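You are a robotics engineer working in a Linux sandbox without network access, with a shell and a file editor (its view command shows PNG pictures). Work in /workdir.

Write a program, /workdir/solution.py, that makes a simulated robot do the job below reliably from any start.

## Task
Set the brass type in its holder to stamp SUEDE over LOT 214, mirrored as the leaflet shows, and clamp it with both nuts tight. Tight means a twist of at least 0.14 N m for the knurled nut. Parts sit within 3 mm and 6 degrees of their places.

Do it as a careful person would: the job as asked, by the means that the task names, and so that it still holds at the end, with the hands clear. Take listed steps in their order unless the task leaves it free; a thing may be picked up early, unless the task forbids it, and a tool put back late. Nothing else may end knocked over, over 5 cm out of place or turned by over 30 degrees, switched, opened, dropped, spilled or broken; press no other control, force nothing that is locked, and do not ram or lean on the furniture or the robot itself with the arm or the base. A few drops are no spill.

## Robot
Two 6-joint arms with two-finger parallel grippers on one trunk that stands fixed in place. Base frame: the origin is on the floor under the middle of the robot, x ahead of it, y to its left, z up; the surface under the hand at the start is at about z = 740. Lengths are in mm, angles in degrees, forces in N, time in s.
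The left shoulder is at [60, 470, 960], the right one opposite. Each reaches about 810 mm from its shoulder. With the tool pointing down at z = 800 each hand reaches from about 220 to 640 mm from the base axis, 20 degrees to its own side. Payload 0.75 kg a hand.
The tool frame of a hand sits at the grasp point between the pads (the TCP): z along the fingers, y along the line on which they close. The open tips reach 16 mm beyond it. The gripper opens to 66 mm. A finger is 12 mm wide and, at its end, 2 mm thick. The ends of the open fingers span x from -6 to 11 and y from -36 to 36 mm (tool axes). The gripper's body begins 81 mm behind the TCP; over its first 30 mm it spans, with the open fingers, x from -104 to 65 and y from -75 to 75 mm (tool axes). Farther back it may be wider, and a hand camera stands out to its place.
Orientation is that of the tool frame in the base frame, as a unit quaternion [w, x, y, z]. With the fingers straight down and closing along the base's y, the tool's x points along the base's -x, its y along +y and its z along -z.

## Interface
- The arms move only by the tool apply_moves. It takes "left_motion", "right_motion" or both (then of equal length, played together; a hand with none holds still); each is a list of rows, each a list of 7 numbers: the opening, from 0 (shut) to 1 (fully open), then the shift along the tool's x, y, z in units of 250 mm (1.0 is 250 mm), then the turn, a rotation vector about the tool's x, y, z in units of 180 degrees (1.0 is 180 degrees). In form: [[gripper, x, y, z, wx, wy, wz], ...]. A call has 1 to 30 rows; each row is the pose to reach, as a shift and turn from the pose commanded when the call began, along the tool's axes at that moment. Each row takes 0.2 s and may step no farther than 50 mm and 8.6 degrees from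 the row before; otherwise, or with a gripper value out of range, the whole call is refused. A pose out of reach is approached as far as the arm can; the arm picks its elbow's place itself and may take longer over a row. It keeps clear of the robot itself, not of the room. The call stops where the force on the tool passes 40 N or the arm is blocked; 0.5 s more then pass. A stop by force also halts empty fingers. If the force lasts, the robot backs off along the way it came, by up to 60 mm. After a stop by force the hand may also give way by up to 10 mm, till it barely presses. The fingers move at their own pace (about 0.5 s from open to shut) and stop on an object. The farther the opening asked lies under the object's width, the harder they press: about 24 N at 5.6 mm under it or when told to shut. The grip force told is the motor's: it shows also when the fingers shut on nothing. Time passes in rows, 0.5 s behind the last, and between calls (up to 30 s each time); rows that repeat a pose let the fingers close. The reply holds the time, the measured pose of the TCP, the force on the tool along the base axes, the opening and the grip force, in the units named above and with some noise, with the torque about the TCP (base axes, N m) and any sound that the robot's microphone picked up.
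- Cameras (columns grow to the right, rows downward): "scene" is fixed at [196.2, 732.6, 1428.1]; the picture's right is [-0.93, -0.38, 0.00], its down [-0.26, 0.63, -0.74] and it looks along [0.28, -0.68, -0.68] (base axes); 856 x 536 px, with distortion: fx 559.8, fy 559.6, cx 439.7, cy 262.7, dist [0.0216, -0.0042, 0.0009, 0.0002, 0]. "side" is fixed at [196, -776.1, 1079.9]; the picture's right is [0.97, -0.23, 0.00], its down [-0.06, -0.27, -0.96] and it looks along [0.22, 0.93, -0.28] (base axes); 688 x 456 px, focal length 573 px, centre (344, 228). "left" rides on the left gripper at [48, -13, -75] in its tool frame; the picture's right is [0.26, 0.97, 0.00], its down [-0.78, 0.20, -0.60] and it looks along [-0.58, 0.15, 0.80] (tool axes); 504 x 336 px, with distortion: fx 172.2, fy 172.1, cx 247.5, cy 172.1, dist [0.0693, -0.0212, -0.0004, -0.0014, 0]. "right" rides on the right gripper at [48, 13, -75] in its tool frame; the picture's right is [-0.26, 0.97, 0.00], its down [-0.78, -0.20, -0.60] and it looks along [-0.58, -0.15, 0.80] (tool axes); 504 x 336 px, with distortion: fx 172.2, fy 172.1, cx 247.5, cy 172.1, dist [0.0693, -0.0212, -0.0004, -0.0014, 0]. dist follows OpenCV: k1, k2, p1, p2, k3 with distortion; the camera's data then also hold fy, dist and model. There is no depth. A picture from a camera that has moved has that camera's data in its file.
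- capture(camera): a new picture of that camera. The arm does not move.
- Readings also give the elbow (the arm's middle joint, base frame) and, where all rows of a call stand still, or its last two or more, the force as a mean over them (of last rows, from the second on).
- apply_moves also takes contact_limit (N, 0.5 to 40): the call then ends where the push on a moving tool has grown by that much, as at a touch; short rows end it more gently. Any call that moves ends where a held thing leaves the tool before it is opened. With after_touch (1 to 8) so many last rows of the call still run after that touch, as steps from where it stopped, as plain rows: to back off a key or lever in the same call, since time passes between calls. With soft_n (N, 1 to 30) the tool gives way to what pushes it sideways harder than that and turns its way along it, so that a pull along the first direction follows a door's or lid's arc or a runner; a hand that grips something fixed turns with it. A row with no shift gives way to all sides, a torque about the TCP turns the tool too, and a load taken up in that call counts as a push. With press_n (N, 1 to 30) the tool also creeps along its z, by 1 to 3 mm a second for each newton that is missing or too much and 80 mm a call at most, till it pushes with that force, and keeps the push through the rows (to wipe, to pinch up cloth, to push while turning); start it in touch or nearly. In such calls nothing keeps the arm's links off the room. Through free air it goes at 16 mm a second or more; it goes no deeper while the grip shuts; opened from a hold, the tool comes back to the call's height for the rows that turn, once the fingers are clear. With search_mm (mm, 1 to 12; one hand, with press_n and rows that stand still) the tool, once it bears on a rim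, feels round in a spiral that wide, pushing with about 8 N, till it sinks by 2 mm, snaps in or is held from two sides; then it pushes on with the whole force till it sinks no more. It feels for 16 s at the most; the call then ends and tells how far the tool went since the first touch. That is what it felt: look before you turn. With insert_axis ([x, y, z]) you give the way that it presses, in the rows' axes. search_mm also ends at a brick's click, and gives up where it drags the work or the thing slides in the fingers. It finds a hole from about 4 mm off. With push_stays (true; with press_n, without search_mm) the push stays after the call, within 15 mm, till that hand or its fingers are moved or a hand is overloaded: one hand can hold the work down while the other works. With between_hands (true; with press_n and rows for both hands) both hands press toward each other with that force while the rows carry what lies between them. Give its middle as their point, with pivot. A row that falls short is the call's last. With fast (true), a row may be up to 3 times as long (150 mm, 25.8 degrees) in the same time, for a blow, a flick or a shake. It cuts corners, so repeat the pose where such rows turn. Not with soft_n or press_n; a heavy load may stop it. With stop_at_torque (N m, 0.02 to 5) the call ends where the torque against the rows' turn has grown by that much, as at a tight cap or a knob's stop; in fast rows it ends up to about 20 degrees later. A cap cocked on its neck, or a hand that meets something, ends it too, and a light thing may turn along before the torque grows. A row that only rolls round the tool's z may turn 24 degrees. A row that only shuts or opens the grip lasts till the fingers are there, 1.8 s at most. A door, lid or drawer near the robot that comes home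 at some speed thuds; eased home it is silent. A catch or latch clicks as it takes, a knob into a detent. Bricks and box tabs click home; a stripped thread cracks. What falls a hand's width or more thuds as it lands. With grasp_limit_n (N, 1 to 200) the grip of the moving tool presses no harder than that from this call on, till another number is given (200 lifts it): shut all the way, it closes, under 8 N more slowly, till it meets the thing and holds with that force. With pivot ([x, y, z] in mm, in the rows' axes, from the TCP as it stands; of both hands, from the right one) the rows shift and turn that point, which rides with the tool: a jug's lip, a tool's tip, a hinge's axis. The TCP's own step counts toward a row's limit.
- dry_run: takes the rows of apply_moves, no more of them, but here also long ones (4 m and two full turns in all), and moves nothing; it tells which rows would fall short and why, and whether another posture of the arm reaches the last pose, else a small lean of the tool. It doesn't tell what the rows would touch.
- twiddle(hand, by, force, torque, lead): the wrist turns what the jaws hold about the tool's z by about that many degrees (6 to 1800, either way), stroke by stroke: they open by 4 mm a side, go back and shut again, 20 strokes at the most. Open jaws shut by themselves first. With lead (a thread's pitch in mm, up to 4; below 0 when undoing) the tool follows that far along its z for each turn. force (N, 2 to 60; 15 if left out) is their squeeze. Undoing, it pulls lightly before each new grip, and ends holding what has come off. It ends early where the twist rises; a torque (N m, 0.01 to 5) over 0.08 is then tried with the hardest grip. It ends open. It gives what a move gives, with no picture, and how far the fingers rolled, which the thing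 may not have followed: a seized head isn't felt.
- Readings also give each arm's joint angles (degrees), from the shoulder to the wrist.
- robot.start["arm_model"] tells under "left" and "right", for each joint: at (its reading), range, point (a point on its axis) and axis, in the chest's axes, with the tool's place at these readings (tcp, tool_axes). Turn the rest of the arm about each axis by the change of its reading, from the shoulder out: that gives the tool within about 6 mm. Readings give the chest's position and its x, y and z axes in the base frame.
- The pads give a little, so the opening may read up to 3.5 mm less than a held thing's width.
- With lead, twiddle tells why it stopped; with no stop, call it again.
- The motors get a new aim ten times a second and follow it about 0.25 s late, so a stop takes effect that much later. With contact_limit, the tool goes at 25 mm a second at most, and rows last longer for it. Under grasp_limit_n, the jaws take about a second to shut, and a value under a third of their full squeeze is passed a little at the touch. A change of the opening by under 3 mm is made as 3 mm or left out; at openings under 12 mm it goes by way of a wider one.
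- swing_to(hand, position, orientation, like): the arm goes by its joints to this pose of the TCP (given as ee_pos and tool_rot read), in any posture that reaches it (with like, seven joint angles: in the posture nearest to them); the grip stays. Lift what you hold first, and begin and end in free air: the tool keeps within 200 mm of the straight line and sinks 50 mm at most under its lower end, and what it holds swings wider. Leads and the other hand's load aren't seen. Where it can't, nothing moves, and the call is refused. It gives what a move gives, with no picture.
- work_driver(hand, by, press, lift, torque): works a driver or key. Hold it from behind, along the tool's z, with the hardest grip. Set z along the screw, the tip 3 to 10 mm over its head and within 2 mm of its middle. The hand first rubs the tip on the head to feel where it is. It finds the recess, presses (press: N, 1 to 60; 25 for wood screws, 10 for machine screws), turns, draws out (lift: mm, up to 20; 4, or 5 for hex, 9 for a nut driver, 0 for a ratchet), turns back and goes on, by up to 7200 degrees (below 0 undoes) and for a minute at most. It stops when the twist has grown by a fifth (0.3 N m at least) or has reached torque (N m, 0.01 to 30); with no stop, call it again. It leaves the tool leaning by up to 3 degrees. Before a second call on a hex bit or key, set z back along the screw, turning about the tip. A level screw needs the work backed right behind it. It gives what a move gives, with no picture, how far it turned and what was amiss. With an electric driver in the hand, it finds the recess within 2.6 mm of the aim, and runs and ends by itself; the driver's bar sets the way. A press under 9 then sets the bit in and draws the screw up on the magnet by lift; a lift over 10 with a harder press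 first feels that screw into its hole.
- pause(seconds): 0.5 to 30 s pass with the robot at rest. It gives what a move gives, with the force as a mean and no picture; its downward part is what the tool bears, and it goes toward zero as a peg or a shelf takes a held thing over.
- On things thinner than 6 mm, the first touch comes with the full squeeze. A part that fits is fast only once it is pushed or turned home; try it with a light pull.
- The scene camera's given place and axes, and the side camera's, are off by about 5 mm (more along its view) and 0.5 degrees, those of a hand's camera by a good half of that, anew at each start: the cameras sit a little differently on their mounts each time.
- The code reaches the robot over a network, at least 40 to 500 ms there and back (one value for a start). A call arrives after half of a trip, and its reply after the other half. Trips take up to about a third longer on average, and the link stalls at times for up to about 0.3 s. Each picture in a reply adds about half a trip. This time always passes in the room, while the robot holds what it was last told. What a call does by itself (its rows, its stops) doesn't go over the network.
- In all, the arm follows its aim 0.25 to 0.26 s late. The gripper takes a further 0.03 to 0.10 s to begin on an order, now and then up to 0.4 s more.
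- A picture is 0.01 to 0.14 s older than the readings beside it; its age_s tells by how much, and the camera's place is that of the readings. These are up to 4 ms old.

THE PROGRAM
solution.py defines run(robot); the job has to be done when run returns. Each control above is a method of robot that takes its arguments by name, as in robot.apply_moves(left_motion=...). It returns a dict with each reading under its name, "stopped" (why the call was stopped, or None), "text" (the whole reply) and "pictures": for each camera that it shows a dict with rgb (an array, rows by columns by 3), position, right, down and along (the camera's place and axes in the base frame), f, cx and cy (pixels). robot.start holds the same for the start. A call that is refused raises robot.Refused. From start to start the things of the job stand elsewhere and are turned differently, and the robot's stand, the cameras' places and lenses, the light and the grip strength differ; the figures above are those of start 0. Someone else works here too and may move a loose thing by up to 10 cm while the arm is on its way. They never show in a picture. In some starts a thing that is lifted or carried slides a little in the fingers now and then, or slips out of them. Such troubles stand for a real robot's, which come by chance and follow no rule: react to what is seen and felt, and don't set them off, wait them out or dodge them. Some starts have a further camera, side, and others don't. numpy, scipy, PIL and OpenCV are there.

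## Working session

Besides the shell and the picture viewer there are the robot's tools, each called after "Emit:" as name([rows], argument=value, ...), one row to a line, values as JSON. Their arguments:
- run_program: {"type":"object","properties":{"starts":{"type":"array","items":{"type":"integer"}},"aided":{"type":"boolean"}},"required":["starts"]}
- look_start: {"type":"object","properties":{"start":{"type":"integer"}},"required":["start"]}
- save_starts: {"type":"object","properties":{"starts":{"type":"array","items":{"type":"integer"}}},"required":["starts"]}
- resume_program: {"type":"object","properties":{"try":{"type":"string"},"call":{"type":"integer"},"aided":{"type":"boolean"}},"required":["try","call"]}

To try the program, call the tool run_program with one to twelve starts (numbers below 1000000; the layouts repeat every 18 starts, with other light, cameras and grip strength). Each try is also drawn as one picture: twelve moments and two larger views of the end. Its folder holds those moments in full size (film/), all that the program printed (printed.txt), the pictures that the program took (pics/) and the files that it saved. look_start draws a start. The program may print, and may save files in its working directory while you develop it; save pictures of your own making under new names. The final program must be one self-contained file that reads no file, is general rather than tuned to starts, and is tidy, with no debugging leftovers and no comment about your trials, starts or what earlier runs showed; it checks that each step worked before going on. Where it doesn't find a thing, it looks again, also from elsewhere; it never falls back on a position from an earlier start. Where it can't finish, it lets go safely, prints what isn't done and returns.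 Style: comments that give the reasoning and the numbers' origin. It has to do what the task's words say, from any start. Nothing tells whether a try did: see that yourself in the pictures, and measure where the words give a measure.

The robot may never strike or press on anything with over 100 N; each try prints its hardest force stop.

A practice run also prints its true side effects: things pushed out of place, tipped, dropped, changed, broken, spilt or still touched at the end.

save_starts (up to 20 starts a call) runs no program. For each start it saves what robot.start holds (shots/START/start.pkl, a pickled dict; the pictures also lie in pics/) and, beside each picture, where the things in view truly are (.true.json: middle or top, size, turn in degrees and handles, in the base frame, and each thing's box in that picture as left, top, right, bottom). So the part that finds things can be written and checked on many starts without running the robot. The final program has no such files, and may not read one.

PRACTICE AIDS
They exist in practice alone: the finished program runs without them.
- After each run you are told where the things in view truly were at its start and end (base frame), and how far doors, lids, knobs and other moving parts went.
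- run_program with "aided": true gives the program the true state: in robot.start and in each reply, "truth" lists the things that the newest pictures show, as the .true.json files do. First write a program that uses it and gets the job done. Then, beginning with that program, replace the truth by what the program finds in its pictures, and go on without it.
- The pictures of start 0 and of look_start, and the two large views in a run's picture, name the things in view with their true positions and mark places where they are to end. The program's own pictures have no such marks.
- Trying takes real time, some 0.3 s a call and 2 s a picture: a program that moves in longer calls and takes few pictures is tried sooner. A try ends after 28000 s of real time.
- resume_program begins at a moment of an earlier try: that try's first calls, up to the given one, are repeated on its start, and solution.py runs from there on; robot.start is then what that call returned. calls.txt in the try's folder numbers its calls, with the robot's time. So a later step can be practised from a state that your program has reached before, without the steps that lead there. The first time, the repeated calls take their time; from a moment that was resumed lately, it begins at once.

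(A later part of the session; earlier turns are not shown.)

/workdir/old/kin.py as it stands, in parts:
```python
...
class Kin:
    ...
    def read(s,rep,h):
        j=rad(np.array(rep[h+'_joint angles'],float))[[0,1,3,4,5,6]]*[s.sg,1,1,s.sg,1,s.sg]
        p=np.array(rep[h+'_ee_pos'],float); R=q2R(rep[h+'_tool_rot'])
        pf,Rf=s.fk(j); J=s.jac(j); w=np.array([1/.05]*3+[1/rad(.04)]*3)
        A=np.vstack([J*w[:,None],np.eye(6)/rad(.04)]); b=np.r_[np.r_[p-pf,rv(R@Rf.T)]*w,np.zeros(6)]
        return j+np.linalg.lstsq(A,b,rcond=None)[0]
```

Emit:
run_program(starts=[174,175,176,177,178,179])

```text
start 174: the program ran to its end; ended at 1896 s after 1023 calls; force stops 0; side effects: none; picture: runs/087_start174/film.png
truly, at the start (base frame, mm): type holder middle [478.0, 115.0, 759.0], turned -91.0 degrees; brass type middle [570.0, -53.0, 753.0], turned 106.0 degrees; brass type middle [401.0, 173.0, 753.0], turned -55.0 degrees; brass type middle [617.0, -50.0, 753.0], turned 33.0 degrees; brass type middle [625.0, 367.0, 753.0], turned 16.0 degrees; brass type middle [636.0, 417.0, 753.0], turned 53.0 degrees; brass type middle [338.0, -191.0, 753.0], turned -35.0 degrees; brass type middle [595.0, 287.0, 753.0], turned 126.0 degrees; brass type middle [357.0, -46.0, 753.0], turned 103.0 degrees; spacer block middle [396.0, 35.0, 750.0], turned -100.0 degrees; brass type middle [388.0, 231.0, 753.0], turned 24.0 degrees; brass type middle [547.0, -71.0, 746.0], turned -64.0 degrees; brass type middle [372.0, 114.0, 753.0], turned -107.0 degrees; clamp bar middle [569.0, 121.0, 758.0], turned -84.0 degrees; knurled nut middle [450.0, 359.0, 754.0], turned -66.0 degrees; knurled nut middle [574.0, -109.0, 744.0], turned 144.0 degrees
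truly, at the end (base frame, mm): type holder middle [478.0, 115.0, 759.0], turned -91.0 degrees; brass type middle [500.0, 72.0, 769.0], turned -91.0 degrees; brass type middle [501.0, 93.0, 769.0], turned -91.0 degrees; brass type middle [502.0, 155.0, 769.0], turned -91.0 degrees; brass type middle [501.0, 134.0, 769.0], turned -91.0 degrees; brass type middle [501.0, 113.0, 769.0], turned -91.0 degrees; brass type middle [461.0, 71.0, 769.0], turned -91.0 degrees; brass type middle [462.0, 87.0, 769.0], turned 89.0 degrees; brass type middle [462.0, 104.0, 769.0], turned -91.0 degrees; spacer block middle [462.0, 117.0, 766.0], turned -91.0 degrees; brass type middle [462.0, 129.0, 769.0], turned -91.0 degrees; brass type middle [462.0, 143.0, 769.0], turned 89.0 degrees; brass type middle [463.0, 157.0, 769.0], turned -91.0 degrees; clamp bar middle [481.0, 114.0, 767.0], turned -91.0 degrees; knurled nut middle [483.0, 197.0, 774.0], turned -123.0 degrees; knurled nut middle [480.0, 33.0, 774.0], turned 144.0 degrees

start 175: the program ran to its end; ended at 1633 s after 792 calls; force stops 0; side effects: none; picture: runs/087_start175/film.png
truly, at the start (base frame, mm): type holder middle [422.0, 130.0, 759.0], turned -77.0 degrees; brass type middle [371.0, -57.0, 763.0], turned -47.0 degrees; brass type middle [523.0, 454.0, 753.0], turned 19.0 degrees; brass type middle [578.0, -172.0, 753.0], turned -32.0 degrees; brass type middle [505.0, 326.0, 753.0], turned -111.0 degrees; brass type middle [552.0, 405.0, 753.0], turned -11.0 degrees; brass type middle [541.0, -108.0, 753.0], turned -167.0 degrees; brass type middle [554.0, 315.0, 753.0], turned -153.0 degrees; brass type middle [522.0, 11.0, 753.0], turned 4.0 degrees; spacer block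 middle [336.0, 312.0, 750.0], turned 8.0 degrees; brass type middle [308.0, 154.0, 753.0], turned -144.0 degrees; brass type middle [322.0, -112.0, 753.0], turned -122.0 degrees; brass type middle [536.0, -42.0, 753.0], turned -155.0 degrees; clamp bar middle [545.0, 147.0, 758.0], turned -84.0 degrees; knurled nut middle [432.0, 488.0, 744.0], turned 148.0 degrees; knurled nut middle [489.0, -235.0, 744.0], turned -76.0 degrees
truly, at the end (base frame, mm): type holder middle [422.0, 129.0, 759.0], turned -77.0 degrees; brass type middle [454.0, 94.0, 769.0], turned -77.0 degrees; brass type middle [449.0, 114.0, 769.0], turned -77.0 degrees; brass type middle [434.0, 175.0, 769.0], turned -77.0 degrees; brass type middle [439.0, 154.0, 769.0], turned -77.0 degrees; brass type middle [444.0, 134.0, 769.0], turned -77.0 degrees; brass type middle [416.0, 83.0, 769.0], turned -77.0 degrees; brass type middle [412.0, 99.0, 769.0], turned -77.0 degrees; brass type middle [408.0, 115.0, 769.0], turned -77.0 degrees; spacer block middle [405.0, 127.0, 766.0], turned 103.0 degrees; brass type middle [402.0, 139.0, 769.0], turned -77.0 degrees; brass type middle [399.0, 153.0, 769.0], turned -77.0 degrees; brass type middle [396.0, 167.0, 769.0], turned -77.0 degrees; clamp bar middle [425.0, 131.0, 767.0], turned -76.0 degrees; knurled nut middle [406.0, 210.0, 774.0], turned 67.0 degrees; knurled nut middle [444.0, 50.0, 774.0], turned -147.0 degrees

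start 176: the program ran to its end; ended at 1353 s after 708 calls; force stops 0; side effects: none; picture: runs/087_start176/film.png
truly, at the start (base frame, mm): type holder middle [409.0, -38.0, 759.0], turned -91.0 degrees; brass type middle [292.0, -188.0, 753.0], turned -152.0 degrees; brass type middle [297.0, 238.0, 753.0], turned -111.0 degrees; brass type middle [489.0, 30.0, 753.0], turned -175.0 degrees; brass type middle [523.0, 167.0, 753.0], turned -25.0 degrees; brass type middle [489.0, 100.0, 753.0], turned 53.0 degrees; brass type middle [293.0, -254.0, 753.0], turned 36.0 degrees; brass type middle [308.0, 294.0, 753.0], turned -110.0 degrees; brass type middle [513.0, -249.0, 753.0], turned -175.0 degrees; spacer block middle [282.0, 53.0, 750.0], turned -127.0 degrees; brass type middle [429.0, 199.0, 763.0], turned 97.0 degrees; brass type middle [632.0, -244.0, 753.0], turned -154.0 degrees; brass type middle [306.0, -55.0, 753.0], turned -47.0 degrees; clamp bar middle [535.0, -30.0, 758.0], turned -90.0 degrees; knurled nut middle [510.0, 227.0, 744.0], turned 137.0 degrees; knurled nut middle [296.0, -360.0, 744.0], turned 129.0 degrees
truly, at the end (base frame, mm): type holder middle [405.0, -35.0, 759.0], turned -88.0 degrees; brass type middle [429.0, -76.0, 769.0], turned -88.0 degrees; brass type middle [428.0, -56.0, 769.0], turned -88.0 degrees; brass type middle [427.0, 7.0, 769.0], turned -88.0 degrees; brass type middle [427.0, -14.0, 769.0], turned -88.0 degrees; brass type middle [428.0, -35.0, 769.0], turned -88.0 degrees; brass type middle [390.0, -80.0, 769.0], turned -88.0 degrees; brass type middle [389.0, -63.0, 769.0], turned -88.0 degrees; brass type middle [389.0, -46.0, 769.0], turned -88.0 degrees;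 spacer block middle [388.0, -34.0, 766.0], turned -88.0 degrees; brass type middle [388.0, -21.0, 769.0], turned -88.0 degrees; brass type middle [388.0, -8.0, 769.0], turned -88.0 degrees; brass type middle [387.0, 7.0, 769.0], turned -89.0 degrees; clamp bar middle [408.0, -36.0, 767.0], turned -89.0 degrees; knurled nut middle [410.0, -117.0, 774.0], turned -10.0 degrees; knurled nut middle [406.0, 47.0, 774.0], turned 164.0 degrees

start 177: the program ran to its end; ended at 2089 s after 950 calls; force stops 0; side effects: none; picture: runs/087_start177/film.png
truly, at the start (base frame, mm): type holder middle [457.0, 170.0, 759.0], turned -90.0 degrees; brass type middle [383.0, 106.0, 753.0], turned 147.0 degrees; brass type middle [368.0, 199.0, 753.0], turned 24.0 degrees; brass type middle [526.0, 128.0, 753.0], turned 152.0 degrees; brass type middle [398.0, 530.0, 763.0], turned -79.0 degrees; brass type middle [550.0, 539.0, 753.0], turned 152.0 degrees; brass type middle [376.0, -152.0, 753.0], turned -45.0 degrees; brass type middle [360.0, 311.0, 753.0], turned -177.0 degrees; brass type middle [389.0, 10.0, 753.0], turned 92.0 degrees; spacer block middle [524.0, 67.0, 750.0], turned -162.0 degrees; brass type middle [604.0, 314.0, 753.0], turned -119.0 degrees; brass type middle [514.0, -143.0, 763.0], turned -61.0 degrees; brass type middle [567.0, -74.0, 753.0], turned 152.0 degrees; clamp bar middle [588.0, 121.0, 758.0], turned -83.0 degrees; knurled nut middle [473.0, 304.0, 744.0], turned 143.0 degrees; knurled nut middle [514.0, -81.0, 754.0], turned 15.0 degrees
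truly, at the end (base frame, mm): type holder middle [457.0, 170.0, 759.0], turned -90.0 degrees; brass type middle [480.0, 128.0, 769.0], turned -90.0 degrees; brass type middle [480.0, 148.0, 769.0], turned -90.0 degrees; brass type middle [480.0, 210.0, 769.0], turned -90.0 degrees; brass type middle [480.0, 190.0, 769.0], turned -90.0 degrees; brass type middle [480.0, 169.0, 769.0], turned -90.0 degrees; brass type middle [441.0, 126.0, 769.0], turned -90.0 degrees; brass type middle [441.0, 142.0, 769.0], turned 90.0 degrees; brass type middle [441.0, 159.0, 769.0], turned -91.0 degrees; spacer block middle [441.0, 172.0, 766.0], turned 90.0 degrees; brass type middle [441.0, 184.0, 769.0], turned -90.0 degrees; brass type middle [441.0, 198.0, 769.0], turned -90.0 degrees; brass type middle [441.0, 212.0, 769.0], turned -90.0 degrees; clamp bar middle [460.0, 169.0, 767.0], turned -90.0 degrees; knurled nut middle [460.0, 88.0, 774.0], turned -112.0 degrees; knurled nut middle [460.0, 252.0, 774.0], turned 91.0 degrees

start 178: the program ran to its end; ended at 1832 s after 902 calls; force stops 0; side effects: none; picture: runs/087_start178/film.png
truly, at the start (base frame, mm): type holder middle [445.0, -16.0, 759.0], turned -88.0 degrees; brass type middle [378.0, -262.0, 763.0], turned -98.0 degrees; brass type middle [514.0, 140.0, 753.0], turned -126.0 degrees; brass type middle [586.0, -286.0, 753.0], turned -131.0 degrees; brass type middle [443.0, 216.0, 763.0], turned -143.0 degrees; brass type middle [278.0, 81.0, 753.0], turned -165.0 degrees; brass type middle [442.0, -157.0, 763.0], turned -52.0 degrees; brass type middle [341.0, 74.0, 753.0], turned 114.0 degrees; brass type middle [539.0, -297.0, 753.0], turned -39.0 degrees; spacer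 block middle [524.0, 182.0, 750.0], turned 96.0 degrees; brass type middle [472.0, 267.0, 763.0], turned -171.0 degrees; brass type middle [365.0, -91.0, 753.0], turned 38.0 degrees; brass type middle [498.0, -253.0, 748.0], turned 73.0 degrees; clamp bar middle [536.0, -51.0, 758.0], turned -94.0 degrees; knurled nut middle [308.0, 171.0, 744.0], turned -116.0 degrees; knurled nut middle [521.0, -207.0, 744.0], turned -130.0 degrees
truly, at the end (base frame, mm): type holder middle [445.0, -16.0, 759.0], turned -88.0 degrees; brass type middle [469.0, -57.0, 769.0], turned -88.0 degrees; brass type middle [468.0, -37.0, 769.0], turned -88.0 degrees; brass type middle [466.0, 25.0, 769.0], turned -88.0 degrees; brass type middle [467.0, 4.0, 769.0], turned -88.0 degrees; brass type middle [468.0, -16.0, 769.0], turned -88.0 degrees; brass type middle [430.0, -61.0, 769.0], turned -88.0 degrees; brass type middle [429.0, -44.0, 769.0], turned -88.0 degrees; brass type middle [429.0, -27.0, 769.0], turned -88.0 degrees; spacer block middle [428.0, -15.0, 766.0], turned 92.0 degrees; brass type middle [428.0, -3.0, 769.0], turned -88.0 degrees; brass type middle [428.0, 11.0, 769.0], turned -88.0 degrees; brass type middle [427.0, 25.0, 769.0], turned -88.0 degrees; clamp bar middle [448.0, -17.0, 767.0], turned -89.0 degrees; knurled nut middle [445.0, 66.0, 774.0], turned 51.0 degrees; knurled nut middle [450.0, -98.0, 774.0], turned -49.0 degrees

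start 179: the program ran to its end; ended at 2316 s after 1264 calls; force stops 0; side effects: none; picture: runs/087_start179/film.png
truly, at the start (base frame, mm): type holder middle [501.0, 83.0, 759.0], turned 92.0 degrees; brass type middle [421.0, -212.0, 753.0], turned -98.0 degrees; brass type middle [623.0, 258.0, 756.0], turned -142.0 degrees; brass type middle [444.0, -150.0, 753.0], turned -114.0 degrees; brass type middle [422.0, 343.0, 753.0], turned 55.0 degrees; brass type middle [530.0, 373.0, 763.0], turned 89.0 degrees; brass type middle [581.0, -44.0, 753.0], turned 170.0 degrees; brass type middle [388.0, 58.0, 753.0], turned 156.0 degrees; brass type middle [416.0, -73.0, 753.0], turned -92.0 degrees; spacer block middle [567.0, 433.0, 760.0], turned -104.0 degrees; brass type middle [579.0, 94.0, 753.0], turned -14.0 degrees; brass type middle [485.0, -56.0, 753.0], turned 88.0 degrees; brass type middle [594.0, -283.0, 763.0], turned 156.0 degrees; clamp bar middle [657.0, 73.0, 758.0], turned -93.0 degrees; knurled nut middle [712.0, 344.0, 744.0], turned -157.0 degrees; knurled nut middle [402.0, -154.0, 744.0], turned 98.0 degrees
truly, at the end (base frame, mm): type holder middle [500.0, 83.0, 759.0], turned 92.0 degrees; brass type middle [477.0, 124.0, 769.0], turned 92.0 degrees; brass type middle [477.0, 104.0, 769.0], turned 92.0 degrees; brass type middle [479.0, 42.0, 769.0], turned 91.0 degrees; brass type middle [478.0, 63.0, 769.0], turned 92.0 degrees; brass type middle [478.0, 83.0, 769.0], turned 92.0 degrees; brass type middle [516.0, 128.0, 769.0], turned 92.0 degrees; brass type middle [516.0, 111.0, 769.0], turned 92.0 degrees; brass type middle [517.0, 94.0, 769.0], turned 92.0 degrees; spacer block middle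 [517.0, 82.0, 766.0], turned 92.0 degrees; brass type middle [517.0, 70.0, 769.0], turned 92.0 degrees; brass type middle [517.0, 56.0, 769.0], turned 92.0 degrees; brass type middle [518.0, 42.0, 769.0], turned 92.0 degrees; clamp bar middle [497.0, 83.0, 767.0], turned 92.0 degrees; knurled nut middle [495.0, 165.0, 774.0], turned -139.0 degrees; knurled nut middle [500.0, 1.0, 774.0], turned 180.0 degrees
```

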